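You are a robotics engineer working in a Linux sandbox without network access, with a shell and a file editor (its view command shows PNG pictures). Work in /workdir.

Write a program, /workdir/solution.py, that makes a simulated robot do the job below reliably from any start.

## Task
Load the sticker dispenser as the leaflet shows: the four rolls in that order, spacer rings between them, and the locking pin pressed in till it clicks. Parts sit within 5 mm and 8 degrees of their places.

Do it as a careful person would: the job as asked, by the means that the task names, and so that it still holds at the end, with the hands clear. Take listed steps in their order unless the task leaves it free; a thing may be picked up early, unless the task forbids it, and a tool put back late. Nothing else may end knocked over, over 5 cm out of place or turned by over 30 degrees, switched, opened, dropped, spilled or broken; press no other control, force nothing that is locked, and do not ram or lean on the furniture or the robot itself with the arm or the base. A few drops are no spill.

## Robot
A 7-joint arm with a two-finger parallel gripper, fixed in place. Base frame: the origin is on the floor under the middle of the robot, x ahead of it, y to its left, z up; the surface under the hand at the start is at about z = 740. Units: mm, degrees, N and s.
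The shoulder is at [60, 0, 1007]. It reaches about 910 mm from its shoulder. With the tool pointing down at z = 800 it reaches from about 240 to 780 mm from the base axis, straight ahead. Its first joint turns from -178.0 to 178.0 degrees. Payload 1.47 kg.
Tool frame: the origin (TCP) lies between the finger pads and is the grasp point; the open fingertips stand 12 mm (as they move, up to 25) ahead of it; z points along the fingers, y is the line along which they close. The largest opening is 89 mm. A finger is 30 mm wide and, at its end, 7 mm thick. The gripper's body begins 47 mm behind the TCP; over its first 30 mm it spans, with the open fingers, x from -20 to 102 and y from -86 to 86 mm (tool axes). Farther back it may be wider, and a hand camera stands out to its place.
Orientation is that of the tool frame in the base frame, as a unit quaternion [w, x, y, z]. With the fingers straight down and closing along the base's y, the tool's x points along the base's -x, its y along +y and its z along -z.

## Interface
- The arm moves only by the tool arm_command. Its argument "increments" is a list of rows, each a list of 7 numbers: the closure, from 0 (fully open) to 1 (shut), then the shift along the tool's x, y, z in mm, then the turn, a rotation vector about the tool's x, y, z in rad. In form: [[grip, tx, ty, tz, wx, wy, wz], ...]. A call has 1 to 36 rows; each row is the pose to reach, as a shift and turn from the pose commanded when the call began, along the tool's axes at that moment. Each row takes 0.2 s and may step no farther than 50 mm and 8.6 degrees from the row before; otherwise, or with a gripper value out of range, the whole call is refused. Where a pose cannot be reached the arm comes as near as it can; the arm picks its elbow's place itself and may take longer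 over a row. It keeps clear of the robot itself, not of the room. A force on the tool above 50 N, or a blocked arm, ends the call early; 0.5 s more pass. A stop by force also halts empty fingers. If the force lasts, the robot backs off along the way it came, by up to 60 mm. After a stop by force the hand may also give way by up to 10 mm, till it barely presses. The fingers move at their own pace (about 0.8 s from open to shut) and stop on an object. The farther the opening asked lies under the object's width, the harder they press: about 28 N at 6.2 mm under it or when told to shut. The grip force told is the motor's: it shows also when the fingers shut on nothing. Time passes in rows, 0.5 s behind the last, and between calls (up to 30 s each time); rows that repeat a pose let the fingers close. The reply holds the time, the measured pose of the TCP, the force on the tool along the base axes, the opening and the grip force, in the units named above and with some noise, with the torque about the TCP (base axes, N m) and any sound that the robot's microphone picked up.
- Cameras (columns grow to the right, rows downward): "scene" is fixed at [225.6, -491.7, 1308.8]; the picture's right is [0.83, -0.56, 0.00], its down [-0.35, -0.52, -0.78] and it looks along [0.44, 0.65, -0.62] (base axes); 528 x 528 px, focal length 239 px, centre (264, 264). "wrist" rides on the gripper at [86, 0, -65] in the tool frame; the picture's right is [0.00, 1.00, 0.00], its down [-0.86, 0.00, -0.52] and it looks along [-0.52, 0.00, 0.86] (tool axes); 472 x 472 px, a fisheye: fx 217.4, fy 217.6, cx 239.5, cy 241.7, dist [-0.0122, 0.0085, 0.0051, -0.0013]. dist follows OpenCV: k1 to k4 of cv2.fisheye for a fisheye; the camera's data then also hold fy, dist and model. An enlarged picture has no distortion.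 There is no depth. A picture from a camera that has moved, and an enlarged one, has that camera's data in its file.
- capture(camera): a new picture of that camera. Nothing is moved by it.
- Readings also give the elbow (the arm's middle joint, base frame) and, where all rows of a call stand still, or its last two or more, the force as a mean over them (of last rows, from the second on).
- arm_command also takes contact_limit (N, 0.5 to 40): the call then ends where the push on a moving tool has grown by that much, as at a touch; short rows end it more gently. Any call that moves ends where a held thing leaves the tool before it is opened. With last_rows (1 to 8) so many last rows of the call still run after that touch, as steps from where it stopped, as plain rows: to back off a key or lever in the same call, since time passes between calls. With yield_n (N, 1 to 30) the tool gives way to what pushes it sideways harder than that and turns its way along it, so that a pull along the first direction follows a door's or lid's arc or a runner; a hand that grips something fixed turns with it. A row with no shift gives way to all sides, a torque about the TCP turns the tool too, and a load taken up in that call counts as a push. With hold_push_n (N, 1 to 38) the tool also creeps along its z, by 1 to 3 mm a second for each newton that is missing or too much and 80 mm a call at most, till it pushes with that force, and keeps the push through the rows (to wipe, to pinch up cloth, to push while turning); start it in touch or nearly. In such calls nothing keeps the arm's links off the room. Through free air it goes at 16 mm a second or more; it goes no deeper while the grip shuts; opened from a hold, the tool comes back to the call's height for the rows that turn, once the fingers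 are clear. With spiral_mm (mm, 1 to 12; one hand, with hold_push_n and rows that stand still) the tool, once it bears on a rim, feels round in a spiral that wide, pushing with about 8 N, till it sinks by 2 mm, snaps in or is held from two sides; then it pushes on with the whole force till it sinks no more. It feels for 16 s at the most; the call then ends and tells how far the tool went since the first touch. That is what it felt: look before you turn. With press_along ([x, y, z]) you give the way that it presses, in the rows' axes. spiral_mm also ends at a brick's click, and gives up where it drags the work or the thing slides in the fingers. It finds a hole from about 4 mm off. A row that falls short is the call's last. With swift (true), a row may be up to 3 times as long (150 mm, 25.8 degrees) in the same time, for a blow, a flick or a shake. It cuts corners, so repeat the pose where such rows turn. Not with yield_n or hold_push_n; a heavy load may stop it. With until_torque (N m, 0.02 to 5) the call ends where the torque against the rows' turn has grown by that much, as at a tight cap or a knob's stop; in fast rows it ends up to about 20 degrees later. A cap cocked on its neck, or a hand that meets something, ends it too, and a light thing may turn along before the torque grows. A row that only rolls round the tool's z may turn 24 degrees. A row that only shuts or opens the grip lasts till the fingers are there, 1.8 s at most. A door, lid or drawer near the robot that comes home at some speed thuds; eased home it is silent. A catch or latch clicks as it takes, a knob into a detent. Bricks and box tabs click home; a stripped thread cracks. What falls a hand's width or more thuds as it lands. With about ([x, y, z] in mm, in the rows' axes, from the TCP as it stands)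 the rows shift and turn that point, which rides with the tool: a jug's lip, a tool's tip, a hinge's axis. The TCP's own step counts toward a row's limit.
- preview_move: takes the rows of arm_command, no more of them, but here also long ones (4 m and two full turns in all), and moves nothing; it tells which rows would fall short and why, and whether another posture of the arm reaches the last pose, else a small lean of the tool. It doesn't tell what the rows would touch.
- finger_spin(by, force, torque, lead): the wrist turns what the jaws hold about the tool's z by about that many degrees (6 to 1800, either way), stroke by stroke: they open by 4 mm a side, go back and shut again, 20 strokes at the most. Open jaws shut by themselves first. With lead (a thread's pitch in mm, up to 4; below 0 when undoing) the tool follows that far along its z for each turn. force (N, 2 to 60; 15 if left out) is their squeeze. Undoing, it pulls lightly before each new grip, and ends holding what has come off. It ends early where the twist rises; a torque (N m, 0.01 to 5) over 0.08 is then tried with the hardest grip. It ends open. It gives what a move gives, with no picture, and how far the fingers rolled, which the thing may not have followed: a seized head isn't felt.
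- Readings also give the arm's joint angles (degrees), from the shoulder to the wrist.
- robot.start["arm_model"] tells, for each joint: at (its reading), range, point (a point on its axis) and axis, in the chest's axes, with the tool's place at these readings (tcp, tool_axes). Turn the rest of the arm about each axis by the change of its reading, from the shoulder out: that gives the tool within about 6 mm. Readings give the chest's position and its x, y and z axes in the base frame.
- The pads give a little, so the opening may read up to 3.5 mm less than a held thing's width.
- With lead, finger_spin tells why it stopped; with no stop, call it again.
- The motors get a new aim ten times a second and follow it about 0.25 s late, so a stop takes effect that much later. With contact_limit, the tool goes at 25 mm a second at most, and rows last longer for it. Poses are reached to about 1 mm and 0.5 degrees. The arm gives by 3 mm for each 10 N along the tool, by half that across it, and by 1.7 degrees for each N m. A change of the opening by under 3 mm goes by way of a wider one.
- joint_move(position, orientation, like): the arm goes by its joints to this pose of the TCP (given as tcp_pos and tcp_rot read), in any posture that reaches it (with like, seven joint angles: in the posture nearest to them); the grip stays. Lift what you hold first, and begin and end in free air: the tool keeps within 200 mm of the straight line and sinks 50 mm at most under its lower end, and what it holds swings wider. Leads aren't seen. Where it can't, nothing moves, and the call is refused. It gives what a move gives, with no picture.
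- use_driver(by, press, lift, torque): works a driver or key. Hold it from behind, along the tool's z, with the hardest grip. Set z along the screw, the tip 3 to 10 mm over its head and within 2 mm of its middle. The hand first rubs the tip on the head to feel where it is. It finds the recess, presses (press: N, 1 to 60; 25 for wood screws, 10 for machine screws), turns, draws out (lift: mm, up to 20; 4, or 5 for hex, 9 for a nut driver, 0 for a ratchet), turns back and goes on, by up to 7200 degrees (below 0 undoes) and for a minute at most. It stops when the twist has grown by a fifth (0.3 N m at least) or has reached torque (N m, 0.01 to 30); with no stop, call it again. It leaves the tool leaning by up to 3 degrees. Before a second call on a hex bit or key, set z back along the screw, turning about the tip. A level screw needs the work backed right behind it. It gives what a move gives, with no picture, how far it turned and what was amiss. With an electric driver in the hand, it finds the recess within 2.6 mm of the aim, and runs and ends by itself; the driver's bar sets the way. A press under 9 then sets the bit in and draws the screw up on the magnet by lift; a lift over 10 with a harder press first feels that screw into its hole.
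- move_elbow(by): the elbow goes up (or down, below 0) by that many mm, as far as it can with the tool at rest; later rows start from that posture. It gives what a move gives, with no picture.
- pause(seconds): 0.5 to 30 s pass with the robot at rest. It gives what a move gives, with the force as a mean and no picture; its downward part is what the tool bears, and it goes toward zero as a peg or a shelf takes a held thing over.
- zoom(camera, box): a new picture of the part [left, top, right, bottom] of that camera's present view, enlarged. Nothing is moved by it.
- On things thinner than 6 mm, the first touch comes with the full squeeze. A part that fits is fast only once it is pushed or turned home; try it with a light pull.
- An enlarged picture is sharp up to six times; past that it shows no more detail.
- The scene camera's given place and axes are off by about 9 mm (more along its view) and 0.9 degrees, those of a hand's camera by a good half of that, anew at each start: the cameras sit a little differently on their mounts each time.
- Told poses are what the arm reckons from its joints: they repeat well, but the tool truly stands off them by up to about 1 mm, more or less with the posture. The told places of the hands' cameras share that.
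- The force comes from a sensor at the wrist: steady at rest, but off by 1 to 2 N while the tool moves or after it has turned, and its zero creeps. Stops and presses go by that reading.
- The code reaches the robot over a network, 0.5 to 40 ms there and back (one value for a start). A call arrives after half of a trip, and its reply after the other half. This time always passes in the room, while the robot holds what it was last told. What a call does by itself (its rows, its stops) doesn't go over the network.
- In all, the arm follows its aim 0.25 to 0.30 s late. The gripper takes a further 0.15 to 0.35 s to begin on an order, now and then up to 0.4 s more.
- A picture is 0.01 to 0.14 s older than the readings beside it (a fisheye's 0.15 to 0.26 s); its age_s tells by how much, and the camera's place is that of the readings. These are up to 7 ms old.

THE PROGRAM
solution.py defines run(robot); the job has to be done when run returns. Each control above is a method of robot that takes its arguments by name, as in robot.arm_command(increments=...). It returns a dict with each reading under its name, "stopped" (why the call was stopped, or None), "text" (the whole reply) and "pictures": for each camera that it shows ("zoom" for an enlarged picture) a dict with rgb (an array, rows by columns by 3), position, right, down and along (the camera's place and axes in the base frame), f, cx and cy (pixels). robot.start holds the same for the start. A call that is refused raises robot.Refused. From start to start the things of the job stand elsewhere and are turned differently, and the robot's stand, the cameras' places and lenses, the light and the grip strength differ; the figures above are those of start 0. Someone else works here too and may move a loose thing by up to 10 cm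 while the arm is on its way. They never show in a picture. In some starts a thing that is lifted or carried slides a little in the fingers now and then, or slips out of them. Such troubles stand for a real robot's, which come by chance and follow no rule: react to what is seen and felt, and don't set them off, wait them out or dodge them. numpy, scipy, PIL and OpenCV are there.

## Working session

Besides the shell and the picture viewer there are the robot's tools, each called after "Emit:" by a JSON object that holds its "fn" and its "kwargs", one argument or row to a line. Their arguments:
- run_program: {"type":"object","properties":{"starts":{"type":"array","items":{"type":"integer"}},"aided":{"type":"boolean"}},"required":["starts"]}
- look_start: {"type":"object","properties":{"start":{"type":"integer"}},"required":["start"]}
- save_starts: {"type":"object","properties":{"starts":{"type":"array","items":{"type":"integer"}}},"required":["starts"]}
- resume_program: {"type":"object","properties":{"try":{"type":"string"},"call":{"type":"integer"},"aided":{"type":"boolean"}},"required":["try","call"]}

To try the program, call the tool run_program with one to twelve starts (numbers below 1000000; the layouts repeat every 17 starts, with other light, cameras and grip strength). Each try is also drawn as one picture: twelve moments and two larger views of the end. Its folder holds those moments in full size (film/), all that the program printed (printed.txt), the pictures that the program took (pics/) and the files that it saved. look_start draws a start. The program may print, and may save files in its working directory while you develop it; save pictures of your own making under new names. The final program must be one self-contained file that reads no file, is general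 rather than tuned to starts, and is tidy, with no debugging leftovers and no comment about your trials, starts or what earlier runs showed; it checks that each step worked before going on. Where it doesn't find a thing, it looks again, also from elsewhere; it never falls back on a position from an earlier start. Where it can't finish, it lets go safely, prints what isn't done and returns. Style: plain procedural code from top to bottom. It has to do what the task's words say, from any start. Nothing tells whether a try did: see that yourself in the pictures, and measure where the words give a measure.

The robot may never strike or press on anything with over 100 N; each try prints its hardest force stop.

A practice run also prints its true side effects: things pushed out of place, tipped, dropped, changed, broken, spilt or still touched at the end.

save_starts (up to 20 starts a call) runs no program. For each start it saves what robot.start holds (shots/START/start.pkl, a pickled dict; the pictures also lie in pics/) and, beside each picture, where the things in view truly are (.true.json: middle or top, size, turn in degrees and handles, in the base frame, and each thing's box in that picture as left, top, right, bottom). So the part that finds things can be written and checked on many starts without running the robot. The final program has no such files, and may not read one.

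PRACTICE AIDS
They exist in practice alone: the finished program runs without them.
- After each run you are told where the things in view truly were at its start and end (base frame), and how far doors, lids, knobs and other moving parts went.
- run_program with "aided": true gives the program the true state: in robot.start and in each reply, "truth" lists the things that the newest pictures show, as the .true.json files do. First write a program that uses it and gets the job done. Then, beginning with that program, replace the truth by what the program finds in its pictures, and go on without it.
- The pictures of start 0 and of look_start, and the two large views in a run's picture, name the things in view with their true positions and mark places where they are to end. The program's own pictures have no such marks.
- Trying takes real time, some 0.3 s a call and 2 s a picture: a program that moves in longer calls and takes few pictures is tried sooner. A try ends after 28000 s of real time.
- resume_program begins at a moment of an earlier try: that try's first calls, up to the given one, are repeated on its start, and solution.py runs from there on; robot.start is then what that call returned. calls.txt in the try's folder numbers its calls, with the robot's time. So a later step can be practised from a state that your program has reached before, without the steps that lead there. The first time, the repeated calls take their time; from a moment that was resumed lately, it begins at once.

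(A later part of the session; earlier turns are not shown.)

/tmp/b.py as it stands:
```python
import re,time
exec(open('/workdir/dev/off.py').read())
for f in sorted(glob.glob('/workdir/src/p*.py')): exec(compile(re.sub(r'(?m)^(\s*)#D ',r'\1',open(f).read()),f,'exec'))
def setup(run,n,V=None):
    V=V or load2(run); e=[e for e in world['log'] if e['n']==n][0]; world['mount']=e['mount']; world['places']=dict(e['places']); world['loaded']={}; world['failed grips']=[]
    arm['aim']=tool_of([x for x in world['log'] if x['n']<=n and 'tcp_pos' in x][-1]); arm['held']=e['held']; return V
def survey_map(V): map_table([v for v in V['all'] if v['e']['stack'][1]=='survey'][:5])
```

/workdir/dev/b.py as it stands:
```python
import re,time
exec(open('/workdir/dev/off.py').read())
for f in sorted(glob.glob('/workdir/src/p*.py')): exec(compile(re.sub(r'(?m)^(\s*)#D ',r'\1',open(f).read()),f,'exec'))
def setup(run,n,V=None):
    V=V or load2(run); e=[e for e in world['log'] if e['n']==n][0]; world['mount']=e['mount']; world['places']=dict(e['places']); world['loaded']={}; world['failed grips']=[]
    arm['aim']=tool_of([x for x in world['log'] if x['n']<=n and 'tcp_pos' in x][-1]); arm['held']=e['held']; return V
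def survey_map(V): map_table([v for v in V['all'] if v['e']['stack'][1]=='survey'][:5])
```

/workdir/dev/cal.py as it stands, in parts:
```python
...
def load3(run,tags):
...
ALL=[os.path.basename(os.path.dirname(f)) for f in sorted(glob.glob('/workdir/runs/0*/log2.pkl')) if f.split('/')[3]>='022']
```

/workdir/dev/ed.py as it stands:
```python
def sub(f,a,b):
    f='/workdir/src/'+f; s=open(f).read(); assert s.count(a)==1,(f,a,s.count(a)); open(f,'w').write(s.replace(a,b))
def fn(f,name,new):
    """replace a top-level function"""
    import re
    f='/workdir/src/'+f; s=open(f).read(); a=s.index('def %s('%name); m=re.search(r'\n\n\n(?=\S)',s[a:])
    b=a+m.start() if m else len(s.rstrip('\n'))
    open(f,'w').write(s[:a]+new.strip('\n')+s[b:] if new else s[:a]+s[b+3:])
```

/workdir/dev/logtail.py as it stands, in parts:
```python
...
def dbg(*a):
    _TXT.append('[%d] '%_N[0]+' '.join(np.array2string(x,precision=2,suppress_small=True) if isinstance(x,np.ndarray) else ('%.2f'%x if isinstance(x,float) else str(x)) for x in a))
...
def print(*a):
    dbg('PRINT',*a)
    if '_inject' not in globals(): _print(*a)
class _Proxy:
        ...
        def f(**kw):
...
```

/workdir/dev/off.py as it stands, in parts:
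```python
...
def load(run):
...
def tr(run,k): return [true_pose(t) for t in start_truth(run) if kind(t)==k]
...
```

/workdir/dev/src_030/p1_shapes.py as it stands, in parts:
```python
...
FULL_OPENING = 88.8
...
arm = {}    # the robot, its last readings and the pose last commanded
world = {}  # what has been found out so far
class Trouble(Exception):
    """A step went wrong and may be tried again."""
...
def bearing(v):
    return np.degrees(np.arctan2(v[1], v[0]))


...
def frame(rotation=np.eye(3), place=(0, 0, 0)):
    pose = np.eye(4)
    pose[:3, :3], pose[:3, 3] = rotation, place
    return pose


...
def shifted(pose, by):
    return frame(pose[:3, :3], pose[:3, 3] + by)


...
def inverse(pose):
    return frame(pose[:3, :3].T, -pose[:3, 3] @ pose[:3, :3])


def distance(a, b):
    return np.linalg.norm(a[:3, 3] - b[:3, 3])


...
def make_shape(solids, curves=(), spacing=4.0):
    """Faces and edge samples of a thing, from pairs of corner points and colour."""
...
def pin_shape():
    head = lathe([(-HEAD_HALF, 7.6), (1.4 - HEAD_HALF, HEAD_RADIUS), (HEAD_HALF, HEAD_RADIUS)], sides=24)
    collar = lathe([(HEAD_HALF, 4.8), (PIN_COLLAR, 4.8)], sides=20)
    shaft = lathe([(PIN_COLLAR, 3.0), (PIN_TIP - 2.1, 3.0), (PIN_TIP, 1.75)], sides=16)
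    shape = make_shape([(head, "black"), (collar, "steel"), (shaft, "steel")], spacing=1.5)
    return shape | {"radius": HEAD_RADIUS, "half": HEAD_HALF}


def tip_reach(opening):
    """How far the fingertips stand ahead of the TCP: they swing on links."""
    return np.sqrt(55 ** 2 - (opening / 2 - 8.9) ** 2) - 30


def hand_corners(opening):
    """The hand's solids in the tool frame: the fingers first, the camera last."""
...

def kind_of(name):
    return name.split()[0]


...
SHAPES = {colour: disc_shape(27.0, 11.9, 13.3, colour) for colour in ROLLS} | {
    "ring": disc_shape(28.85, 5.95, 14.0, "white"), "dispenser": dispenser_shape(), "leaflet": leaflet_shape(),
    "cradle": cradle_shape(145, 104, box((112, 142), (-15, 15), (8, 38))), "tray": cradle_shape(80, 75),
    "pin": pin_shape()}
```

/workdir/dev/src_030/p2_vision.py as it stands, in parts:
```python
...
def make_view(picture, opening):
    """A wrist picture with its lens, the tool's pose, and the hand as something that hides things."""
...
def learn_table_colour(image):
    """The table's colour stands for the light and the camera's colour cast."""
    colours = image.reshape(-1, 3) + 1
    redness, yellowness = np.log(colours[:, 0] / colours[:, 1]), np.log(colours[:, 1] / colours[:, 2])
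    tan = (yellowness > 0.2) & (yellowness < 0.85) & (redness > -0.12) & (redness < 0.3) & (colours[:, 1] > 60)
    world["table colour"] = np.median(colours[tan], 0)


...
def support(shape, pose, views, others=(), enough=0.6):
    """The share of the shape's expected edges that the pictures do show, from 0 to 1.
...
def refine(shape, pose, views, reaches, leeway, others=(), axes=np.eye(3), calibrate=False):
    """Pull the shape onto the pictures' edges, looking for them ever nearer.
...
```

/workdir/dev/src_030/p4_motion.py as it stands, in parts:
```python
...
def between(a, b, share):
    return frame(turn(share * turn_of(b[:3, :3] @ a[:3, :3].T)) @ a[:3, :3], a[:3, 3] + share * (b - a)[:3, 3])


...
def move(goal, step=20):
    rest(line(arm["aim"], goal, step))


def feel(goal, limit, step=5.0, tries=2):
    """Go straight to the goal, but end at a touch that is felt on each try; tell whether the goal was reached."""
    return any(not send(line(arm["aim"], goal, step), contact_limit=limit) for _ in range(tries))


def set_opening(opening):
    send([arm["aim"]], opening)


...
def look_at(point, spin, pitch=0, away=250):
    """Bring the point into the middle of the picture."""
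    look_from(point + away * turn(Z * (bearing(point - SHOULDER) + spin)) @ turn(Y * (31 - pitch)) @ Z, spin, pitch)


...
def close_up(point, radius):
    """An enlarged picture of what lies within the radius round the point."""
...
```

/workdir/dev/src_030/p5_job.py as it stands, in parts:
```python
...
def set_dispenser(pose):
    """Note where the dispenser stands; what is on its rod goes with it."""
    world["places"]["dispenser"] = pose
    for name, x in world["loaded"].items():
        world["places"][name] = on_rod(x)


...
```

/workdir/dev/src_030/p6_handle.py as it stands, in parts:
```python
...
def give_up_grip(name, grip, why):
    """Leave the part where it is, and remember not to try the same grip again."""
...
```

View /tmp/m153.png

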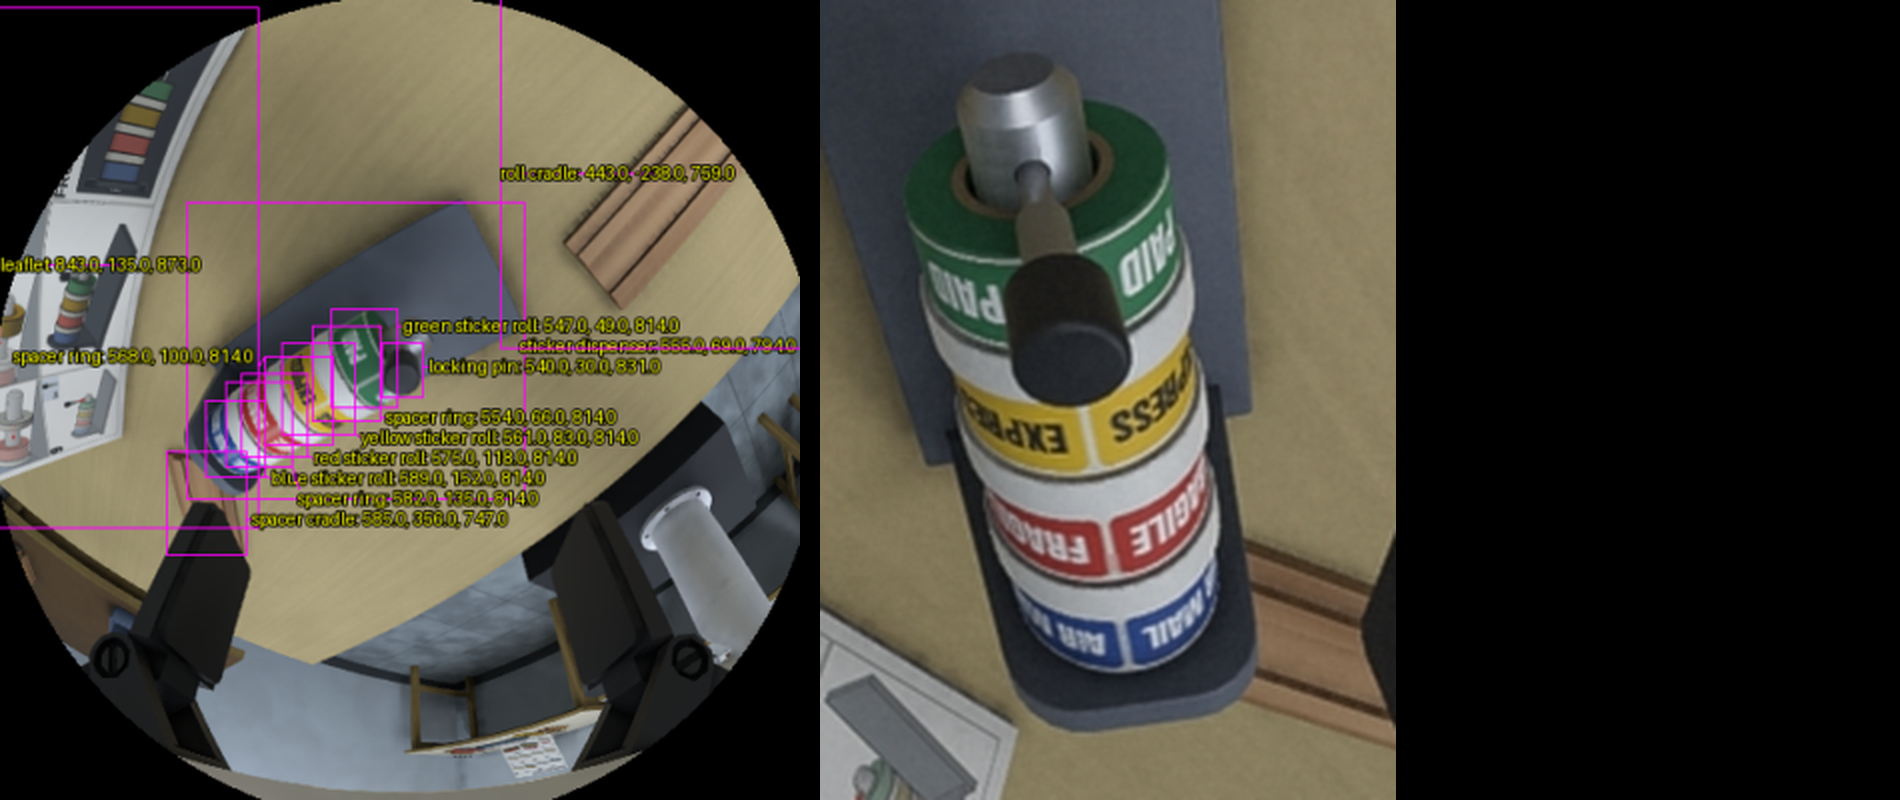

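```bash
cd /workdir && sed -n 36,58p src/p5_job.py && grep -n "SHAPES = " -A4 src/*.py && grep -n "def close_on" -A30 src/p6_handle.py && cat > /tmp/c4.py <<'E'
exec(open('/workdir/dev/cal.py').read())
def job(run):
    V=load3(run,{'calibrate':5})
    if 'calibrate' not in V: return None
    views=V['calibrate']; world['mount']=world['log'][-1]['mount']
    sh=make_shape([(c,'') for c in hand_corners(FULL_OPENING)[0:4:3]],spacing=1.5)
    out=[]
    for v in views:
        v=v|{'hand':[]}
        fit=refine(sh,v['tool'],[v],(8,6,4,3,2,1.5,1),(5,5,5,0,0,0))
        out.append((inverse(v['tool'])@fit)[2,3])
    return run,np.array(out)
with Pool(2) as p: R=[r for r in p.map(job,ALL) if r]
for r in R: print(*r)
print(np.mean([np.median(r[1]) for r in R[:-1]]),np.std([np.median(r[1]) for r in R[:-1]]))
E
python3 /tmp/c4.py
```

```text
    return world["places"]["dispenser"] @ frame(place=(x, 0, ROD_HEIGHT))


def calibrate():
    """Look at the dispenser from several sides to learn how the camera really sits on the hand."""
    pose, views, told = world["places"]["dispenser"], [], world["mount"]
    middle = pose[:3, 3] + 40 * Z
    for spin, pitch in (100, 0), (0, 0), (0, 36), (-70, 24), (-100, 0):
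        look_at(middle, spin, pitch, 260)
        views.append(close_up(middle, 155))
    pose = refine(SHAPES["dispenser"], shifted(pose, Z * (world["table"] - pose[2, 3])), views,
                  (25, 18, 12, 8, 5, 3, 2, 1.5, 1, 1), (10, 10, 0.3, 0, 0, 3), calibrate=True)
    shares = [support(SHAPES["dispenser"], pose, [view]) for view in views]
    #D dbg('calibrated', np.array(shares), (inverse(told) @ world["mount"])[:3, 3], pose[:3, 3], bearing(pose[:, 0]))
    if min(shares) < 0.5:
        world["mount"] = told
        raise Trouble("the looks at the dispenser do not agree")
    set_dispenser(pose)


def read_leaflet(views):
    """The parts in the order in which they go on the rod."""
    for side in 0, -90, 90:
src/p1_shapes.py:239:SHAPES = {colour: disc_shape(27.0, 11.9, 13.3, colour) for colour in ROLLS} | {
src/p1_shapes.py-240-    "ring": disc_shape(28.85, 5.95, 14.0, "white"), "dispenser": dispenser_shape(), "leaflet": leaflet_shape(),
src/p1_shapes.py-241-    "cradle": cradle_shape(145, 104, box((112, 142), (-15, 15), (8, 38))), "tray": cradle_shape(80, 75),
src/p1_shapes.py-242-    "pin": pin_shape()}
src/p1_shapes.py-243-
167:def close_on(name, grip):
168-    """Bring the fingers round a part, looking again on the way, and close them."""
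169-    pose, hand, width = grip["part"], inverse(grip["seat"]), width_of(name, grip["seat"])
170-    way = way_out(pose @ hand, grip["backward"])
171-    travel(way[-1])
172-    set_opening(grip["opening"])
173-    move(way[-2], 30)
174-    pose = glance_at(name, pose)
175-    if pose is None:
176-        give_up_grip(name, grip, "the last look does not show")
177-    way = way_out(pose @ hand, grip["backward"])
178-    move(between(way[0], way[-2], 0.9))
179-    arm["way out"] = way[-2]
180-    if not feel(way[0], 4):
181-        give_up_grip(name, grip, "something is in the fingers' way to")
182-    set_opening(0)
183-    arm["least opening"] = width - 4.5 if is_square(grip["seat"]) else 2
184-    if not arm["least opening"] < arm["opening"] < width + 2.5:
185-        give_up_grip(name, grip, "the fingers did not close well on")
186-    arm["held"] = name, grip["seat"]
187-    arm["sliding axes"] = turn_onto(Z, -arm["tool"][2, :3] * [1, 0, 1])
188-    del world["places"][name]
189-
190-
191-def pick_up(name, plan_use):
192-    grip = choose_grip(name, plan_use)
193-    close_on(name, grip)
194-    grasp = arm["aim"]
195-    if not all(feel(shifted(grasp, shift), 3.5) for shift in grip["exit"]):
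196-        feel(grasp, 3.5)
197-        give_up_grip(name, grip, "something holds back")
022_start37 [ 0.04 -0.6  -1.74 -0.72 -0.52]
022_start43 [-1.44 -1.49 -1.57 -1.76 -1.42]
022_start57 [-2.35 -2.31 -2.48 -2.17 -2.32]
022_start59 [-0.52 -0.35 -1.29 -1.25 -1.31]
022_start61 [-0.31 -0.8  -0.82 -0.73 -0.86]
022_start64 [-0.9  -1.01 -1.06 -0.97 -0.2 ]
022_start65 [-0.75  0.69 -1.54  0.6  -0.27]
022_start66 [-0.54 -1.21 -1.28 -1.19 -1.16]
023_start68 [-1.28 -1.45 -1.55 -1.46 -0.95]
023_start69 [-1.27 -1.26 -1.39 -0.39 -1.23]
023_start70 [-1.38 -1.57 -1.43 -1.5  -1.49]
023_start71 [-1.34 -1.47 -1.5  -0.92 -0.48]
023_start72 [-1.33 -1.33 -1.43 -1.32 -1.36]
023_start74 [-1.73 -2.   -2.09 -2.05 -2.01]
023_start75 [ 0.12 -0.45 -1.57 -0.28 -0.52]
023_start81 [-0.58 -1.23 -1.25 -1.19 -1.25]
023_start83 [-0.94 -1.17 -1.24 -1.12 -0.32]
023_start84 [-2.05 -1.96 -2.3  -2.21 -2.01]
024_start100 [-0.94 -1.27 -1.34 -1.22 -1.16]
024_start86 [-1.15 -0.84 -1.33 -1.14 -0.82]
024_start90 [-0.75  0.54 -1.21  0.56 -0.48]
024_start92 [-1.12 -0.45 -1.43 -0.44 -0.87]
024_start93 [-1.75  0.18 -1.84 -1.77 -1.82]
024_start94 [-0.71 -1.19 -1.   -1.45 -0.1 ]
024_start95 [-1.06 -1.13 -1.15 -1.09 -1.12]
024_start96 [-1.14 -1.13 -1.29 -1.05 -1.13]
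024_start97 [-0.93 -0.02 -1.65 -0.04 -0.65]
024_start99 [-0.41 -1.51 -1.6  -1.3  -0.46]
025_start102 [-0.95 -0.98 -1.07 -1.   -0.91]
025_start103 [-1.24 -1.34 -1.34 -1.25 -1.27]
025_start110 [-0.4   0.04 -0.8  -0.76 -0.62]
025_start111 [-0.96 -1.   -1.02 -0.94 -1.03]
026_start112 [-1.01 -1.03 -1.11 -1.04 -1.06]
026_start113 [-1.36 -1.38 -1.45 -1.4  -1.4 ]
026_start114 [ 0.57  0.96 -0.18  1.24  0.78]
026_start115 [ 0.06 -1.04 -1.07 -1.07  0.07]
029_start134 [-0.55 -1.13 -0.95 -1.1   0.7 ]
029_start143 [-1.3  -0.2  -1.61 -1.2  -0.4 ]
031_start148 [3.24 2.51 2.08 2.32 2.32]
-1.1059020868074783 0.5225318845412041
```

```bash
cd /workdir && python3 - <<'E'
import sys; sys.path.insert(0,'dev')
from ed import *
sub('p1_shapes.py','''def kind_of(name):''','''def fingertip_shape():
    """The ends of the open fingers, without the margin that the hand's solids have."""
    shape = make_shape([(corners - 1.3 * Z, "") for corners in hand_corners(FULL_OPENING)[0:4:3]], spacing=1.5)
    ends = shape["edges"][:, 0, 2] > tip_reach(FULL_OPENING) - 29
    return shape | {"edges": shape["edges"][ends], "colours": shape["colours"][ends]}


def kind_of(name):''')
sub('p1_shapes.py','''"pin": pin_shape()}''','''"pin": pin_shape(), "fingertips": fingertip_shape()}''')
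fn('p5_job.py','calibrate','''
def fingertip_error(views):
    """How much farther ahead the fingertips are seen than they should be."""
    fits = [refine(SHAPES["fingertips"], view["tool"], [view | {"hand": []}], (8, 6, 4, 3, 2, 1.5, 1), (5, 5, 5, 0, 0, 0))
            for view in views]
    return np.median([(inverse(view["tool"]) @ fit)[2, 3] for view, fit in zip(views, fits)])


def fit_mount(pose, views):
    """Fit the camera's place on the hand along with the dispenser; the table's height is that at which the fingertips fit too."""
    height = world["table"]
    for _ in range(3):
        pose = refine(SHAPES["dispenser"], shifted(pose, Z * (height - pose[2, 3])), views,
                      (25, 18, 12, 8, 5, 3, 2, 1.5, 1, 1), (10, 10, 0.3, 0, 0, 3), calibrate=True)
        error = fingertip_error(views)
        #D dbg('mount', pose[:3, 3], float(error))
        if abs(error) < 0.4:
            break
        height = pose[2, 3] + 1.2 * error
    return pose


def calibrate():
    """Look at the dispenser from several sides to learn how the camera really sits, and how high the table is."""
    pose, views, told = world["places"]["dispenser"], [], world["mount"]
    middle = pose[:3, 3] + 40 * Z
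    for spin, pitch in (100, 0), (0, 0), (0, 36), (-70, 24), (-100, 0):
        look_at(middle, spin, pitch, 260)
        views.append(close_up(middle, 155))
    pose = fit_mount(pose, views)
    shares = [support(SHAPES["dispenser"], pose, [view]) for view in views]
    #D dbg('calibrated', np.array(shares), (inverse(told) @ world["mount"])[:3, 3], pose[:3, 3], bearing(pose[:, 0]))
    if min(shares) < 0.5:
        world["mount"] = told
        raise Trouble("the looks at the dispenser do not agree")
    world["table"] = pose[2, 3]
    set_dispenser(pose)
''')
sub('p6_handle.py','''    if not feel(way[0], 4):
        give_up_grip(name, grip, "something is in the fingers' way to")
    set_opening(0)
''','''    if not feel(way[0], 4) and distance(arm["tool"], way[0]) > 3:
        give_up_grip(name, grip, "something is in the fingers' way to")
    set_opening(0)
    if arm["opening"] > width + 1.2:  # the fingertips may have caught what the part rests on
        set_opening(grip["opening"])
        move(between(arm["aim"], way[-2], 0.07))
        set_opening(0)
''')
sub('p6_handle.py','''< arm["opening"] < width + 2.5:''','''< arm["opening"] <= width + 1.2:''')
E
cat > /tmp/c5.py <<'E'
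exec(open('/workdir/dev/cal.py').read())
import json
def pv(run,f,opening=88.8):
    p=json.load(open(f'/workdir/runs/{run}/pics/{f}.json')); p['rgb']=np.array(Image.open(f'/workdir/runs/{run}/pics/{f}.png').convert('RGB'))
    v=make_view(p,opening); v['rgb']=p['rgb']; return v
def job(run):
    t=tr(run,'dispenser')
    if os.path.exists(f'/workdir/runs/{run}/log2.pkl'):
        V=load3(run,{'calibrate':5})
        if 'calibrate' not in V: return None
        views=V['calibrate']; p0=views[0]['e']['places']['dispenser']
    else:
        told=frame(Rotation.from_matrix(np.array([[0,-.856,-.517],[1,0,0],[0,-.517,.856]])).as_matrix(),(85.9,0,-64.6))
        world.clear(); world.update({'told mount':told,'mount':told,'table':740.,'places':{},'loaded':{}})
        fs=sorted((os.path.basename(f)[:-4] for f in glob.glob(f'/workdir/runs/{run}/pics/*.png')),key=lambda f:int(f.split('_')[0]))
        learn_table_colour(np.vstack([pv(run,f)['image'] for f in [f for f in fs if 'wrist' in f][1:6]]))
        views=[pv(run,f) for f in [f for f in fs if 'zoom' in f][:5]]
        if not t: return None
        p0=shifted(t[0],np.array([3,-3,0]))
    t0=time.process_time(); p=fit_mount(p0,views)
    return run,round(p[2,3]-740,1),round(fingertip_error(views),2),np.array([support(SHAPES['dispenser'],p,[v]) for v in views]),(p-t[0])[:2,3] if t else '',round(time.process_time()-t0,1)
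MORE=[os.path.basename(f) for f in sorted(glob.glob('/workdir/runs/02[78]_*')+glob.glob('/workdir/runs/030_*'))]
with Pool(2) as p: R=[r for r in p.map(job,ALL+MORE) if r]
for r in R: print(*r)
E
python3 /tmp/c5.py
```

```text
022_start37 -0.4 -0.38 [0.72 0.8  0.95 0.89 0.83] [-0.05 -1.68] 0.4
022_start43 0.1 -0.13 [0.84 0.82 0.94 0.79 0.79] [-0.64  0.93] 0.5
022_start57 -1.5 0.03 [0.78 0.76 0.89 0.71 0.88] [-0.89  1.34] 0.7
022_start59 0.3 0.06 [0.88 0.74 0.87 0.89 0.78] [-0.15 -0.34] 0.4
022_start61 0.5 0.08 [0.96 0.72 0.88 0.94 0.9 ] [0.25 0.47] 0.7
022_start64 -0.1 0.3 [0.82 0.77 0.92 0.87 0.78] [ 1.25 -0.08] 0.4
022_start65 -0.6 -0.16 [0.79 0.79 0.95 0.86 0.8 ] [-1.52  1.28] 0.4
022_start66 -0.3 0.11 [0.89 0.8  0.96 0.86 0.88] [-1.06 -0.19] 0.4
023_start68 0.2 -0.18 [0.87 0.91 0.8  0.94 0.93] [0.47 0.5 ] 0.4
023_start69 0.3 0.06 [0.95 0.91 0.83 0.87 0.87] [ 0.31 -1.32] 0.4
023_start70 0.0 -0.08 [0.77 0.87 0.88 0.97 0.9 ] [-0.11 -0.79] 0.4
023_start71 0.0 -0.19 [0.66 0.78 0.93 0.85 0.84] [ 0.41 -0.03] 0.4
023_start72 0.3 -0.05 [0.87 0.73 0.91 0.92 0.89] [ 1.36 -0.59] 0.5
023_start74 -0.9 -0.08 [0.81 0.83 0.89 0.86 0.87] [-0.77  0.58] 0.7
023_start75 -0.3 -0.21 [0.77 0.85 0.86 0.94 0.9 ] [-0.51  0.32] 0.4
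023_start81 -0.4 0.11 [0.8  0.9  0.94 0.84 0.7 ] [0.48 0.18] 0.4
023_start83 -0.1 0.1 [0.88 0.87 0.95 0.89 0.8 ] [ 0.4  -1.31] 0.4
023_start84 0.0 -0.32 [0.76 0.78 0.93 0.9  0.82] [-0.36  0.38] 0.7
024_start100 0.3 0.0 [0.88 0.82 0.94 0.93 0.85] [-1.05  0.05] 0.5
024_start86 0.5 0.06 [0.94 0.93 0.87 0.65 0.86] [-1.1  -0.09] 0.5
024_start90 0.7 -0.19 [0.87 0.87 0.82 0.19 0.91] [-0.12 -0.39] 0.7
024_start92 0.1 -0.12 [0.67 0.81 0.94 0.93 0.94] [-1.57 -0.83] 0.4
024_start93 0.6 -0.48 [0.9  0.92 0.93 0.8  0.8 ] [-0.14 -1.93] 1.0
024_start94 0.1 0.35 [0.85 0.8  0.94 0.88 0.75] [-0.85  0.34] 0.4
024_start95 0.3 0.17 [0.95 0.75 0.9  0.92 0.92] [-1.19 -0.46] 0.4
024_start96 0.6 0.16 [0.84 0.9  0.92 0.81 0.89] [-0.61 -0.2 ] 0.4
024_start97 0.7 -0.33 [0.87 0.88 0.91 0.85 0.79] [-0.91 -0.5 ] 0.4
024_start99 0.5 -0.15 [0.81 0.85 0.92 0.54 0.82] [-1.52 -0.21] 0.4
025_start102 -0.3 0.3 [0.89 0.92 0.92 0.87 0.93] [-0.46  0.46] 0.5
025_start103 0.3 -0.0 [0.95 0.93 0.9  0.96 0.89] [-0.07  0.06] 0.4
025_start110 1.2 -0.17 [0.88 0.84 0.96 0.9  0.76] [ 0.93 -0.38] 1.0
025_start111 0.0 0.26 [0.94 0.86 0.94 0.88 0.82] [-1.18 -0.29] 0.5
026_start112 0.0 0.27 [0.98 0.7  0.92 0.89 0.96] [-0.76 -0.67] 0.4
026_start113 -0.1 -0.09 [0.89 0.87 0.9  0.91 0.91] [-0.2   1.52] 0.5
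026_start114 0.9 0.25 [0.89 0.87 0.91 0.83 0.77] [ 0.81 -1.19] 0.7
026_start115 0.4 0.25 [0.74 0.76 0.92 0.77 0.81] [-0.16 -0.33] 0.5
029_start134 -0.7 0.5 [0.94 0.85 0.96 0.92 0.84] [0.42 0.22] 1.0
029_start143 0.3 -0.23 [0.79 0.87 0.85 0.91 0.92] [0.48 1.1 ] 0.4
031_start148 4.5 0.39 [0.84 0.88 0.9  0.84 0.68] [1.9  0.45] 0.7
027_start120 0.1 0.04 [0.92 0.88 0.84 0.92 0.92] [-0.94  0.36] 0.4
027_start121 -0.6 0.23 [0.82 0.56 0.96 0.93 0.92] [ 0.72 -0.51] 0.4
027_start122 0.3 -0.26 [0.68 0.86 0.93 0.88 0.8 ] [-0.41  0.7 ] 0.5
027_start123 1.7 0.13 [0.92 0.77 0.9  0.91 0.9 ] [ 1.11 -0.49] 0.8
027_start124 -0.0 -0.04 [0.88 0.86 0.91 0.9  0.93] [-0.38 -0.42] 0.4
027_start125 0.3 -0.37 [0.87 0.86 0.88 0.92 0.92] [-0.29  0.16] 0.7
027_start126 0.1 0.31 [0.74 0.92 0.92 0.83 0.74] [0.61 0.64] 0.4
027_start127 -0.3 -0.16 [0.87 0.93 0.95 0.9  0.77] [-0.34 -0.66] 0.8
027_start128 0.3 0.11 [0.91 0.8  0.92 0.84 0.71] [-0.87 -0.34] 0.5
027_start129 0.4 -0.16 [0.97 0.76 0.88 0.88 0.94] [-0.56  1.11] 0.5
027_start130 -0.1 -0.02 [0.84 0.9  0.91 0.92 0.79] [0.59 0.6 ] 0.5
027_start131 -1.4 0.02 [0.67 0.83 0.82 0.79 0.62] [-2.17  1.54] 0.8
028_start132 -0.2 0.22 [0.87 0.94 0.92 0.85 0.76] [0.93 1.05] 0.5
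028_start133 -0.0 -0.01 [0.76 0.92 0.7  0.91 0.88] [-0.85 -1.59] 0.4
028_start134 -0.3 0.18 [0.93 0.81 0.95 0.95 0.83] [0.34 0.17] 0.5
028_start135 -0.1 0.26 [0.78 0.73 0.95 0.83 0.8 ] [0.09 0.25] 0.4
028_start136 -0.4 -0.19 [0.92 0.93 0.84 0.92 0.91] [0.18 1.48] 0.7
028_start137 -0.4 0.04 [0.93 0.93 0.86 0.93 0.87] [-1.18  0.45] 0.4
028_start138 -0.3 0.16 [0.8  0.61 0.94 0.94 0.9 ] [ 0.24 -0.93] 0.4
028_start139 0.3 0.31 [0.73 0.85 0.95 0.87 0.88] [ 0.36 -0.64] 0.4
028_start140 -0.7 0.79 [0.76 0.79 0.96 0.92 0.91] [ 1.05 -0.05] 1.1
028_start141 0.2 -0.1 [0.91 0.93 0.83 0.93 0.9 ] [-0.21  0.83] 0.4
028_start142 1.0 -0.12 [0.75 0.92 0.87 0.84 0.82] [ 0.52 -0.48] 0.7
028_start143 0.5 0.03 [0.78 0.87 0.86 0.77 0.9 ] [0.6  0.95] 0.7
030_start144 0.2 0.27 [0.87 0.73 0.94 0.89 0.8 ] [ 0.72 -0.9 ] 0.4
030_start145 -0.1 0.25 [0.86 0.85 0.91 0.94 0.9 ] [-2.05  0.62] 0.4
030_start146 -0.1 0.34 [0.95 0.69 0.86 0.94 0.87] [0.2  0.81] 0.4
030_start147 0.6 0.08 [0.9  0.84 0.9  0.88 0.81] [1.11 0.72] 0.8
030_start148 4.6 0.13 [0.84 0.92 0.9  0.76 0.52] [2.06 0.35] 0.7
030_start149 1.4 -0.15 [0.78 0.77 0.91 0.83 0.36] [1.35 0.15] 0.7
030_start150 0.4 -0.21 [0.78 0.81 0.9  0.84 0.82] [0.37 0.55] 0.4
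030_start151 -0.0 0.32 [0.92 0.91 0.97 0.95 0.84] [0.17 0.17] 0.8
030_start152 -0.3 -0.39 [0.78 0.79 0.89 0.74 0.72] [ 0.42 -0.73] 0.4
030_start153 0.1 0.02 [0.92 0.94 0.87 0.94 0.94] [1.54 0.26] 0.4
030_start154 -0.0 0.22 [0.94 0.85 0.85 0.89 0.9 ] [-0.03  1.04] 0.4
030_start155 -0.5 0.28 [0.74 0.75 0.95 0.95 0.9 ] [-0.45  0.12] 0.4
```

```bash
cd /workdir && python3 - <<'E'
import sys; sys.path.insert(0,'dev')
from ed import *
sub('p5_job.py','''    if min(shares) < 0.5:''','''    if sorted(shares)[1] < 0.5:''')
E
dev/build.sh log
```

```text
1821 solution.py
```

Emit:
{"fn": "run_program", "kwargs": {
  "starts": [148,149,131]
}}

```text
start 148: the program ran to its end; ended at 1158 s after 513 calls; force stops 0; side effects: sd spacer0 on the floor; picture: runs/032_start148/film.png
truly, at the start (base frame, mm): sticker dispenser middle [580.0, -381.0, 794.0], turned -8.0 degrees; blue sticker roll middle [340.0, -625.0, 775.0], turned 116.0 degrees; spacer ring middle [705.0, -71.0, 777.0], turned -9.0 degrees; red sticker roll middle [448.0, -573.0, 775.0], turned 116.0 degrees; spacer ring middle [697.0, -126.0, 777.0], turned -9.0 degrees; yellow sticker roll middle [286.0, -651.0, 775.0], turned 116.0 degrees; spacer ring middle [688.0, -180.0, 777.0], turned -9.0 degrees; green sticker roll middle [394.0, -599.0, 775.0], turned 116.0 degrees; locking pin middle [224.0, -705.0, 771.0], turned 14.0 degrees
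truly, at the end (base frame, mm): sticker dispenser middle [580.0, -381.0, 794.0], turned -8.0 degrees; blue sticker roll middle [491.0, -368.0, 814.0], turned -98.0 degrees; spacer ring middle [901.0, 433.0, 29.0], turned 141.0 degrees; red sticker roll middle [528.0, -374.0, 814.0], turned -98.0 degrees; spacer ring middle [546.0, -376.0, 814.0], turned 82.0 degrees; yellow sticker roll middle [565.0, -379.0, 814.0], turned -98.0 degrees; spacer ring middle [510.0, -371.0, 814.0], turned 82.0 degrees; green sticker roll middle [394.0, -600.0, 775.0], turned 116.0 degrees; locking pin middle [224.0, -705.0, 771.0], turned 14.0 degrees
Trying again: the part 'ring 1' has slipped out of the fingers
Trying again: the part 'ring 1' has slipped out of the fingers
Trying again: the part 'red' has slipped out of the fingers
Trying again: the part 'ring 2' has slipped out of the fingers
Trying again: the part 'ring 3' has slipped out of the fingers
Not done: the part 'ring 3' is not to be found. Still to be put on: ring 3, green, pin.

start 149: the program ran to its end; ended at 705 s after 352 calls; force stops 0; side effects: none; picture: runs/032_start149/film.png
truly, at the start (base frame, mm): sticker dispenser middle [623.0, 78.0, 794.0], turned -146.0 degrees; blue sticker roll middle [641.0, -231.0, 775.0], turned -164.0 degrees; spacer ring middle [512.0, 409.0, 777.0], turned -15.0 degrees; red sticker roll middle [607.0, -116.0, 775.0], turned -164.0 degrees; spacer ring middle [498.0, 356.0, 777.0], turned -15.0 degrees; yellow sticker roll middle [658.0, -289.0, 775.0], turned -164.0 degrees; spacer ring middle [484.0, 303.0, 777.0], turned -15.0 degrees; green sticker roll middle [624.0, -174.0, 775.0], turned -164.0 degrees; locking pin middle [674.0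, -344.0, 782.0], turned -74.0 degrees
truly, at the end (base frame, mm): sticker dispenser middle [623.0, 78.0, 794.0], turned -146.0 degrees; blue sticker roll middle [697.0, 128.0, 814.0], turned 124.0 degrees; spacer ring middle [621.0, 76.0, 814.0], turned -56.0 degrees; red sticker roll middle [667.0, 107.0, 814.0], turned 124.0 degrees; spacer ring middle [651.0, 97.0, 814.0], turned -56.0 degrees; yellow sticker roll middle [636.0, 87.0, 814.0], turned 124.0 degrees; spacer ring middle [682.0, 118.0, 814.0], turned -56.0 degrees; green sticker roll middle [605.0, 66.0, 814.0], turned 124.0 degrees; locking pin middle [589.0, 54.0, 831.0], turned 171.0 degrees; leaflet middle [901.0, 127.0, 873.0], turned -89.0 degrees; roll cradle middle [639.0, -222.0, 759.0], turned -74.0 degrees; spacer cradle middle [500.0, 355.0, 747.0], turned -105.0 degrees
Done: blue, ring 1, red, ring 2, yellow, ring 3, green and the pin are in place.

start 131: the program ran to its end; ended at 552 s after 281 calls; force stops 0; side effects: none; picture: runs/032_start131/film.png
truly, at the start (base frame, mm): sticker dispenser middle [580.0, -381.0, 794.0], turned -8.0 degrees; blue sticker roll middle [340.0, -625.0, 775.0], turned 116.0 degrees; spacer ring middle [705.0, -71.0, 777.0], turned -9.0 degrees; red sticker roll middle [448.0, -573.0, 775.0], turned 116.0 degrees; spacer ring middle [697.0, -126.0, 777.0], turned -9.0 degrees; yellow sticker roll middle [286.0, -651.0, 775.0], turned 116.0 degrees; spacer ring middle [688.0, -180.0, 777.0], turned -9.0 degrees; green sticker roll middle [394.0, -599.0, 775.0], turned 116.0 degrees; locking pin middle [224.0, -705.0, 771.0], turned 14.0 degrees
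truly, at the end (base frame, mm): sticker dispenser middle [580.0, -381.0, 794.0], turned -8.0 degrees; blue sticker roll middle [492.0, -369.0, 814.0], turned -98.0 degrees; spacer ring middle [583.0, -382.0, 814.0], turned -98.0 degrees; red sticker roll middle [528.0, -374.0, 814.0], turned -98.0 degrees; spacer ring middle [547.0, -376.0, 814.0], turned -98.0 degrees; yellow sticker roll middle [565.0, -379.0, 814.0], turned -98.0 degrees; spacer ring middle [510.0, -371.0, 814.0], turned -98.0 degrees; green sticker roll middle [602.0, -384.0, 814.0], turned -98.0 degrees; locking pin middle [622.0, -387.0, 831.0], turned 107.0 degrees; leaflet middle [727.0, -623.0, 873.0], turned -127.0 degrees; spacer cradle middle [695.0, -125.0, 747.0], turned -99.0 degrees; roll cradle middle [349.0, -620.0, 759.0], turned -154.0 degrees
Done: blue, ring 1, red, ring 2, yellow, ring 3, green and the pin are in place.
```

```bash
cd /workdir && grep -n -B6 "slipped" runs/032_start148/mylog.txt | cut -c1-230; grep -n "^\[[0-9]*\] \(look\|grip\|mount\|calib\)" runs/032_start148/mylog.txt | cut -c1-150; cat dev/drops.py dev/droptest.py
```

```text
107-[73] arm_command rest<move<close_on<pick_up 3 [688.6, -189.6, 838.2] F [-0.8, 0.3, -1.6] w 74.90 J [-10, 45, -9, 74, 7, 62, 80]  
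108-[74] arm_command <genexpr><feel<close_on<pick_up 11 [688.6, -191.2, 784.2] F [0.1, -0.2, 0.3] w 74.90 J [-10, 49, -9, 76, 7, 56, 79]  
109-[75] arm_command set_opening<close_on<pick_up<load_disc 1 [688.4, -191.2, 784.3] F [0.0, -0.4, 0.2] w 57.60 J [-10, 49, -9, 76, 7, 56, 79]  
110-[76] arm_command <genexpr><feel<<genexpr><pick_up 11 [688.2, -191.1, 839.6] F [0.0, 0.5, -0.5] w 57.60 J [-10, 45, -10, 74, 7, 62, 79]  
111-[76] carry 1 13 134 0.00
112-[77] arm_command rest<travel<thread_disc<load_disc 15 [685.1, -293.1, 868.9] F [0.1, -0.6, 0.9] w 0.00 J [-19, 49, -6, 63, -4, 66, 33]  stopped in row 9: the held thing left the tool; the commanded pose is now the measured one
113:[77] PRINT Trying again: the part 'ring 1' has slipped out of the fingers
--
149-[101] arm_command rest<move<close_on<pick_up 3 [627.1, -199.0, 809.0] F [1.2, 3.5, 2.3] w 74.50 J [-52, 36, 23, 111, 72, 40, -131]  
150-[102] arm_command <genexpr><feel<close_on<pick_up 11 [662.9, -172.9, 777.7] F [0.0, -0.1, 0.3] w 74.50 J [-48, 43, 24, 105, 75, 35, -133]  
151-[103] arm_command set_opening<close_on<pick_up<load_disc 1 [662.8, -173.3, 777.7] F [-0.1, -0.2, 0.1] w 58.00 J [-48, 43, 24, 105, 75, 35, -133]  
152-[104] arm_command <genexpr><feel<<genexpr><pick_up 11 [662.7, -173.0, 832.8] F [0.2, 0.0, -0.4] w 58.00 J [-48, 35, 24, 108, 72, 38, -126]  
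153-[104] carry 1 34 125 0.00
154-[105] arm_command rest<travel<lay_down<load_disc 36 [318.4, -366.5, 865.6] F [-3.3, -3.1, -1.2] w 0.00 J [-68, 9, -2, 128, 44, 59, 25] thud stopped in row 30: the held thing left the tool; the commanded pose is now the measure
155:[105] PRINT Trying again: the part 'ring 1' has slipped out of the fingers
--
270-[186] dispenser 0.79591835 [0.56 0.73 0.  ] -0.37
271-[187] zoom check_held<thread_disc<load_disc
272-[187] held red 0.8725653 [ 0.1   0.28 -0.21] [ 0.01 -0.06  0.32]
273-[187] held red 0.8480504 [ 0.55  0.41 -0.71] [ 0.01 -0.47  0.36]
274-[188] arm_command rest<move<thread_disc<load_disc 3 [668.4, -391.7, 874.2] F [0.3, -0.9, -1.3] w 53.60 J [-24, 57, -9, 49, -8, 69, -18]  
275-[189] arm_command <genexpr><feel<thread_disc<load_disc 9 [669.8, -392.6, 833.7] F [0.3, 0.3, 2.7] w 0.00 J [-24, 58, -9, 54, -9, 63, -16]  stopped in row 9: the held thing left the tool; the commanded pose is now the measured 
276:[189] PRINT Trying again: the part 'red' has slipped out of the fingers
--
385-[259] arm_command rest<move<close_on<pick_up 3 [696.2, -135.6, 837.0] F [-0.9, -1.1, -1.9] w 74.90 J [-11, 43, -1, 77, 0, 60, 88]  
386-[260] arm_command <genexpr><feel<close_on<pick_up 11 [696.7, -136.3, 783.7] F [0.0, 0.2, -0.5] w 74.90 J [-11, 47, -1, 78, 0, 54, 87]  
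387-[261] arm_command set_opening<close_on<pick_up<load_disc 1 [696.8, -136.3, 784.2] F [-0.3, 0.3, 0.0] w 57.60 J [-11, 47, -1, 78, 0, 54, 87]  
388-[262] arm_command <genexpr><feel<<genexpr><pick_up 11 [697.5, -136.9, 839.0] F [0.1, -0.3, -0.3] w 57.60 J [-11, 43, -2, 76, 0, 61, 87]  
389-[262] carry 1 13 134 0.00
390-[263] arm_command rest<travel<thread_disc<load_disc 15 [683.2, -333.5, 872.5] F [-0.4, -1.1, 0.7] w 0.00 J [-26, 52, 2, 57, -15, 68, 12] thud stopped in row 12: the held thing left the tool; the commanded pose is now the measu
391:[263] PRINT Trying again: the part 'ring 2' has slipped out of the fingers
--
539-[368] arm_command rest<move<close_on<pick_up 3 [709.4, -60.1, 838.0] F [0.1, -0.1, -0.6] w 74.90 J [-22, 46, 24, 75, -20, 63, -76]  
540-[369] arm_command <genexpr><feel<close_on<pick_up 11 [709.7, -61.5, 783.1] F [0.1, 0.0, 0.0] w 74.90 J [-21, 50, 23, 77, -21, 57, -74]  
541-[370] arm_command set_opening<close_on<pick_up<load_disc 1 [709.7, -61.3, 783.1] F [-0.2, -0.2, 0.3] w 57.60 J [-21, 50, 23, 77, -21, 57, -74]  
542-[371] arm_command <genexpr><feel<<genexpr><pick_up 11 [709.0, -61.5, 838.9] F [0.0, 0.1, -0.7] w 57.60 J [-21, 46, 24, 75, -20, 63, -75]  
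543-[371] carry 1 13 134 0.00
544-[372] arm_command rest<travel<thread_disc<load_disc 15 [710.6, -209.9, 869.4] F [0.0, -1.8, 0.0] w 0.00 J [-24, 48, 14, 65, -19, 67, -48] thud, thud stopped in row 8: the held thing left the tool; the commanded pose is now the
545:[372] PRINT Trying again: the part 'ring 3' has slipped out of the fingers
30:[27] mount [ 581.97 -381.17  740.76] 4.18
31:[27] mount [ 581.79 -380.4   745.39] 0.05
32:[27] calibrated [0.8  0.92 0.9  0.83 0.53] [ 6.6   1.43 -5.83] [ 581.79 -380.4   745.39] -8.59
48:[34] look blue 0.71831334 0.79 [ 340.95 -626.21  778.69] [ 0.9   0.44 -0.01]
51:[34] grip blue 1 [1. 0. 0.] [-4.6  0.   6. ] 54.00 {'opening': np.float64(71.0), 'backward': True} 14 6.06 [array([ 0.,  0., 55.])]
100:[68] look ring 1 0.8075657 0.79 [ 690.44 -180.57  782.06] [ 0.17  0.99 -0.01]
101:[68] grip ring 1 0 [1. 0. 0.] [-10.55   0.     2.  ] 57.70 {'opening': np.float64(74.7), 'backward': True} 14 0.70 [array([ 0.,  0., 55.])]
139:[94] look ring 1 0.67342764 0.88 [ 665.48 -172.06  763.41] [0.02 0.   1.  ]
140:[94] grip ring 1 62 [-0.09  0.   -1.  ] [ 0.  0. 17.] 57.70 {'opening': np.float64(74.7), 'backward': True} 0 5.00 [array([ 0.,  0., 55.])]
141:[94] grip ring 1 3 [-0.82  0.    0.57] [-10.   0.  10.] 57.70 {'opening': np.float64(74.70000000000002), 'backward': True} 2 55.00 [array([ 0.,  0
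187:[127] look ring 1 0.72637844 0.94 [ 400.93 -388.65  751.24] [-0.01  0.01  1.  ]
188:[127] grip ring 1 152 [-0.17  0.    0.98] [-11.   0.  17.] 57.70 {'opening': np.float64(74.7), 'backward': True} 0 10.00 [array([ 0.,  0., 55.])]
189:[127] grip ring 1 5 [-0.82  0.    0.57] [-11.   0.  17.] 57.70 {'opening': np.float64(74.70000000000002), 'backward': True} 2 55.00 [array([ 0.,  
211:[146] look ring 1 0.9253186 0.80 [ 263.28 -477.57  772.31] [0.93 0.37 0.  ]
212:[146] grip ring 1 0 [1. 0. 0.] [-10.55   0.     2.  ] 57.70 {'opening': np.float64(74.7), 'backward': True} 14 0.13 [array([ 0.,  0., 55.])]
254:[176] look red 0.7360333 0.72 [ 450.02 -574.06  778.9 ] [0.91 0.42 0.03]
257:[176] grip red 2 [1. 0. 0.] [-4.6  0.  10. ] 54.00 {'opening': np.float64(71.0), 'backward': True} 14 6.24 [array([ 0.,  0., 55.])]
313:[212] look red 0.5713506 0.74 [ 662.36 -413.29  783.49] [-0.98  0.17 -0.03]
318:[216] look red 0.5055884 0.84 [ 662.82 -413.07  784.63] [-0.99  0.16 -0.01]
323:[220] look red 0.50441813 0.80 [ 663.38 -413.11  784.63] [ 0.98 -0.17  0.02]
328:[220] grip red 4 [0.99 0.   0.1 ] [-4.57  0.    5.52] 54.00 {'opening': np.float64(71.0), 'backward': True} 14 9.49 [array([ 0.,  0., 55.])]
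378:[254] look ring 2 0.8081075 0.78 [ 698.91 -126.16  781.44] [ 0.16  0.99 -0.01]
379:[254] grip ring 2 0 [1. 0. 0.] [-10.55   0.     2.  ] 57.70 {'opening': np.float64(74.7), 'backward': True} 14 0.63 [array([ 0.,  0., 55.])]
417:[282] look ring 2 0.5344365 0.90 [ 712.68 -293.41  752.42] [-0.01  0.    1.  ]
422:[286] look ring 2 0.6166077 0.91 [ 712.27 -294.77  752.54] [-0.01  0.01  1.  ]
423:[286] grip ring 2 152 [-0.17  0.    0.98] [-11.   0.  17.] 57.70 {'opening': np.float64(74.7), 'backward': True} 0 10.00 [array([ 0.,  0., 55.])]
424:[286] grip ring 2 5 [-0.82  0.    0.57] [-11.   0.  17.] 57.70 {'opening': np.float64(74.70000000000002), 'backward': True} 2 55.00 [array([ 0.,  
451:[310] look ring 2 0.85832965 0.82 [ 310.85 -425.28  772.57] [ 0.87  0.5  -0.  ]
452:[310] grip ring 2 0 [1. 0. 0.] [-10.55   0.     2.  ] 57.70 {'opening': np.float64(74.7), 'backward': True} 14 0.06 [array([ 0.,  0., 55.])]
491:[337] look yellow 0.9126214 0.77 [ 287.58 -652.91  781.71] [ 0.91  0.42 -0.  ]
494:[337] grip yellow 1 [1. 0. 0.] [-4.6  0.   6. ] 54.00 {'opening': np.float64(71.0), 'backward': True} 14 6.00 [array([ 0.,  0., 55.])]
532:[363] look ring 3 0.9015219 0.78 [707.2  -71.51 781.57] [ 0.16  0.99 -0.01]
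533:[363] grip ring 3 0 [1. 0. 0.] [-10.55   0.     2.  ] 57.70 {'opening': np.float64(74.7), 'backward': True} 14 0.51 [array([ 0.,  0., 55.])]
570:[392] look ring 3 0.49029255 0.71 [ 543.76 -740.82  779.71] [-0.89 -0.36  0.28]
577:[398] look ring 3 0.29 0.61 [ 557.89 -749.53  775.79] [ 0.65  0.76 -0.02]
582:[402] look ring 3 0.25 0.64 [ 557.22 -749.1   778.69] [ 0.68  0.74 -0.01]
612:[427] look ring 3 0.38 0.56 [ 545.67 -738.83  774.77] [ 0.54  0.84 -0.01]
617:[431] look ring 3 0.24 0.65 [ 557.49 -749.45  778.43] [ 0.67  0.75 -0.03]
638:[447] look ring 3 0.33 0.40 [ 776.58 -407.98  777.8 ] [-0.77  0.62 -0.15]
643:[451] look ring 3 0.28706113 0.45 [ 771.2  -425.2   772.71] [-0.81  0.58  0.05]
652:[459] look ring 3 0.39 0.64 [ 766.47 -421.63  772.76] [ 0.77 -0.61  0.16]
673:[475] look ring 3 0.30 0.55 [ 788.21 -421.82  779.67] [ 0.04  1.   -0.03]
678:[479] look ring 3 0.23 0.46 [ 793.07 -418.73  778.18] [ 0.31  0.95 -0.07]
698:[494] look ring 3 0.41892064 0.54 [ 715.66 -496.77  776.69] [-0.78  0.61  0.14]
705:[500] look ring 3 0.23 0.40 [ 723.4  -504.5   778.94] [ 0.94  0.34 -0.01]
exec(open('/tmp/b.py').read())
R=[]
for run in sorted(sum((glob.glob('/workdir/runs/%s*'%r) for r in sys.argv[1:]),[])):
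    D=pickle.load(open(run+'/log2.pkl','rb')); L=[e for e in D['log'] if 'tcp_pos' in e]
    for i,e in enumerate(L):
        if e['held'] and e['held'][0]!='pin' and e['grip_width']<5 and 'travel' in e['stack'][:4]:
            rows=np.array(e['kw']['increments']); start=tool_of(L[i-1]); ks=np.flatnonzero(rows[:,0]<1)
            real=not len(ks); m=re.search(r'row (\d+)',e['stopped'] or '')
            k=min(len(rows)-1,max(0,int(m[1])-6 if m else 0) if real else ks[0])
            P=[start@frame(Rotation.from_rotvec(r[4:]).as_matrix(),r[1:4])@e['held'][1] for r in rows]; p=P[k]; v=distance(p,P[max(k-1,0)])*5
            tilt=abs(np.degrees(np.arcsin(p[2,0]))); key=e['held'][0].split()[0]
            def where(x): return [(*t['centre'],t.get('tilt')) for t in x.get('truth') or [] if key in t['name'] and 'cradle' not in t['name']]
            before=where(L[i-1]); new=[]
            for x in L[i+1:i+9]:
                n=[w for w in where(x) if all(np.linalg.norm(np.subtract(w[:3],b[:3]))>8 for b in before) and not (key=='ring' and w[2] in(777,814))]
                new=n or new
            new.sort(key=lambda w:np.hypot(w[0]-p[0,3],w[1]-p[1,3]))
            under=[]
            for nm,q in e['places'].items():
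                if nm in('cradle','tray','leaflet'): continue
                loc=apply(inverse(q),p[:3,3])
                if nm=='dispenser' and (abs(loc[:2])<PLATE[:2]+20).all(): under.append('disp')
                elif nm!='dispenser' and np.hypot(*(q-p)[:2,3])<75 and q[2,3]<790: under.append('part')
            w=new[0] if new else None
            R.append(('ring' if key=='ring' else 'roll',round(tilt),run[-11:].replace('_start','/'),'real' if real else '',int(p[2,3]-740),int(v),set(under) or '',int(np.hypot(w[0]-p[0,3],w[1]-p[1,3])) if w else '?',w and w[3]))
for r in sorted(R,key=lambda r:r[:2]): print(*r)


# ---- practice only: let go of each disc during the swing, see where it ends
_I={'on':False,'rng':None}
def _inject(kw):
    fr=_sys._getframe(2); names=[]
    while fr: names.append(fr.f_code.co_name); fr=fr.f_back
    if not _I['on'] or 'travel' not in names or not arm['held']: return kw
    rows=[list(r) for r in kw['increments']]; k=int(_I['rng'].integers(0,max(1,min(len(rows)-2,26))))
    n=len(rows); rows=(rows[:k+3]+[list(rows[:k+3][-1]) for _ in range(10)])[:k+10]
    for r in rows[k:k+4]: r[0]=float(np.clip(1-(arm['opening']+7)/FULL_OPENING,0,1))
    _I.update(on=False,k='%d/%d'%(k,n))
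    return {'increments':rows}
def run(robot):
    begin(robot); _I['rng']=rng=np.random.default_rng(int(robot.start['pictures']['wrist']['rgb'].sum()))
    unfold(survey_pose(-80 if polar(arm["aim"])[0] < -20 else 40))
    order=get_bearings()
    for name in order:
        _TAG[0]=name; key=name.split()[0]
        tilt=0
        def where(): return [(*[int(c) for c in t['centre']],t.get('tilt')) for t in _TRUTH[0] if key in t['name'] and 'cradle' not in t['name']]
        try:
            recover(); pose=look_at_disc(name)
            if pose is None: continue
            world['places'][name]=pose
            pick_up(name,lambda seat,spare: plan_threading(name,-50,seat,spare)); before=where(); _I['on']=True
            thread_disc(name,-50)
        except (Trouble,KeyError) as e:
            at=arm['tool'][:3,3]; robot.pause(seconds=6); recover(); send([arm['aim']])
            new=[w for w in where() if all(np.linalg.norm(np.subtract(w[:3],b[:3]))>8 for b in before)] if not _I['on'] and 'k' in _I else str(e)
            dbg('RESULT',name,tilt,_I.pop('k',''),at.round(),new,[int(np.hypot(w[0]-at[0],w[1]-at[1])) for w in new] if isinstance(new,list) else '')
        _I['on']=False
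```

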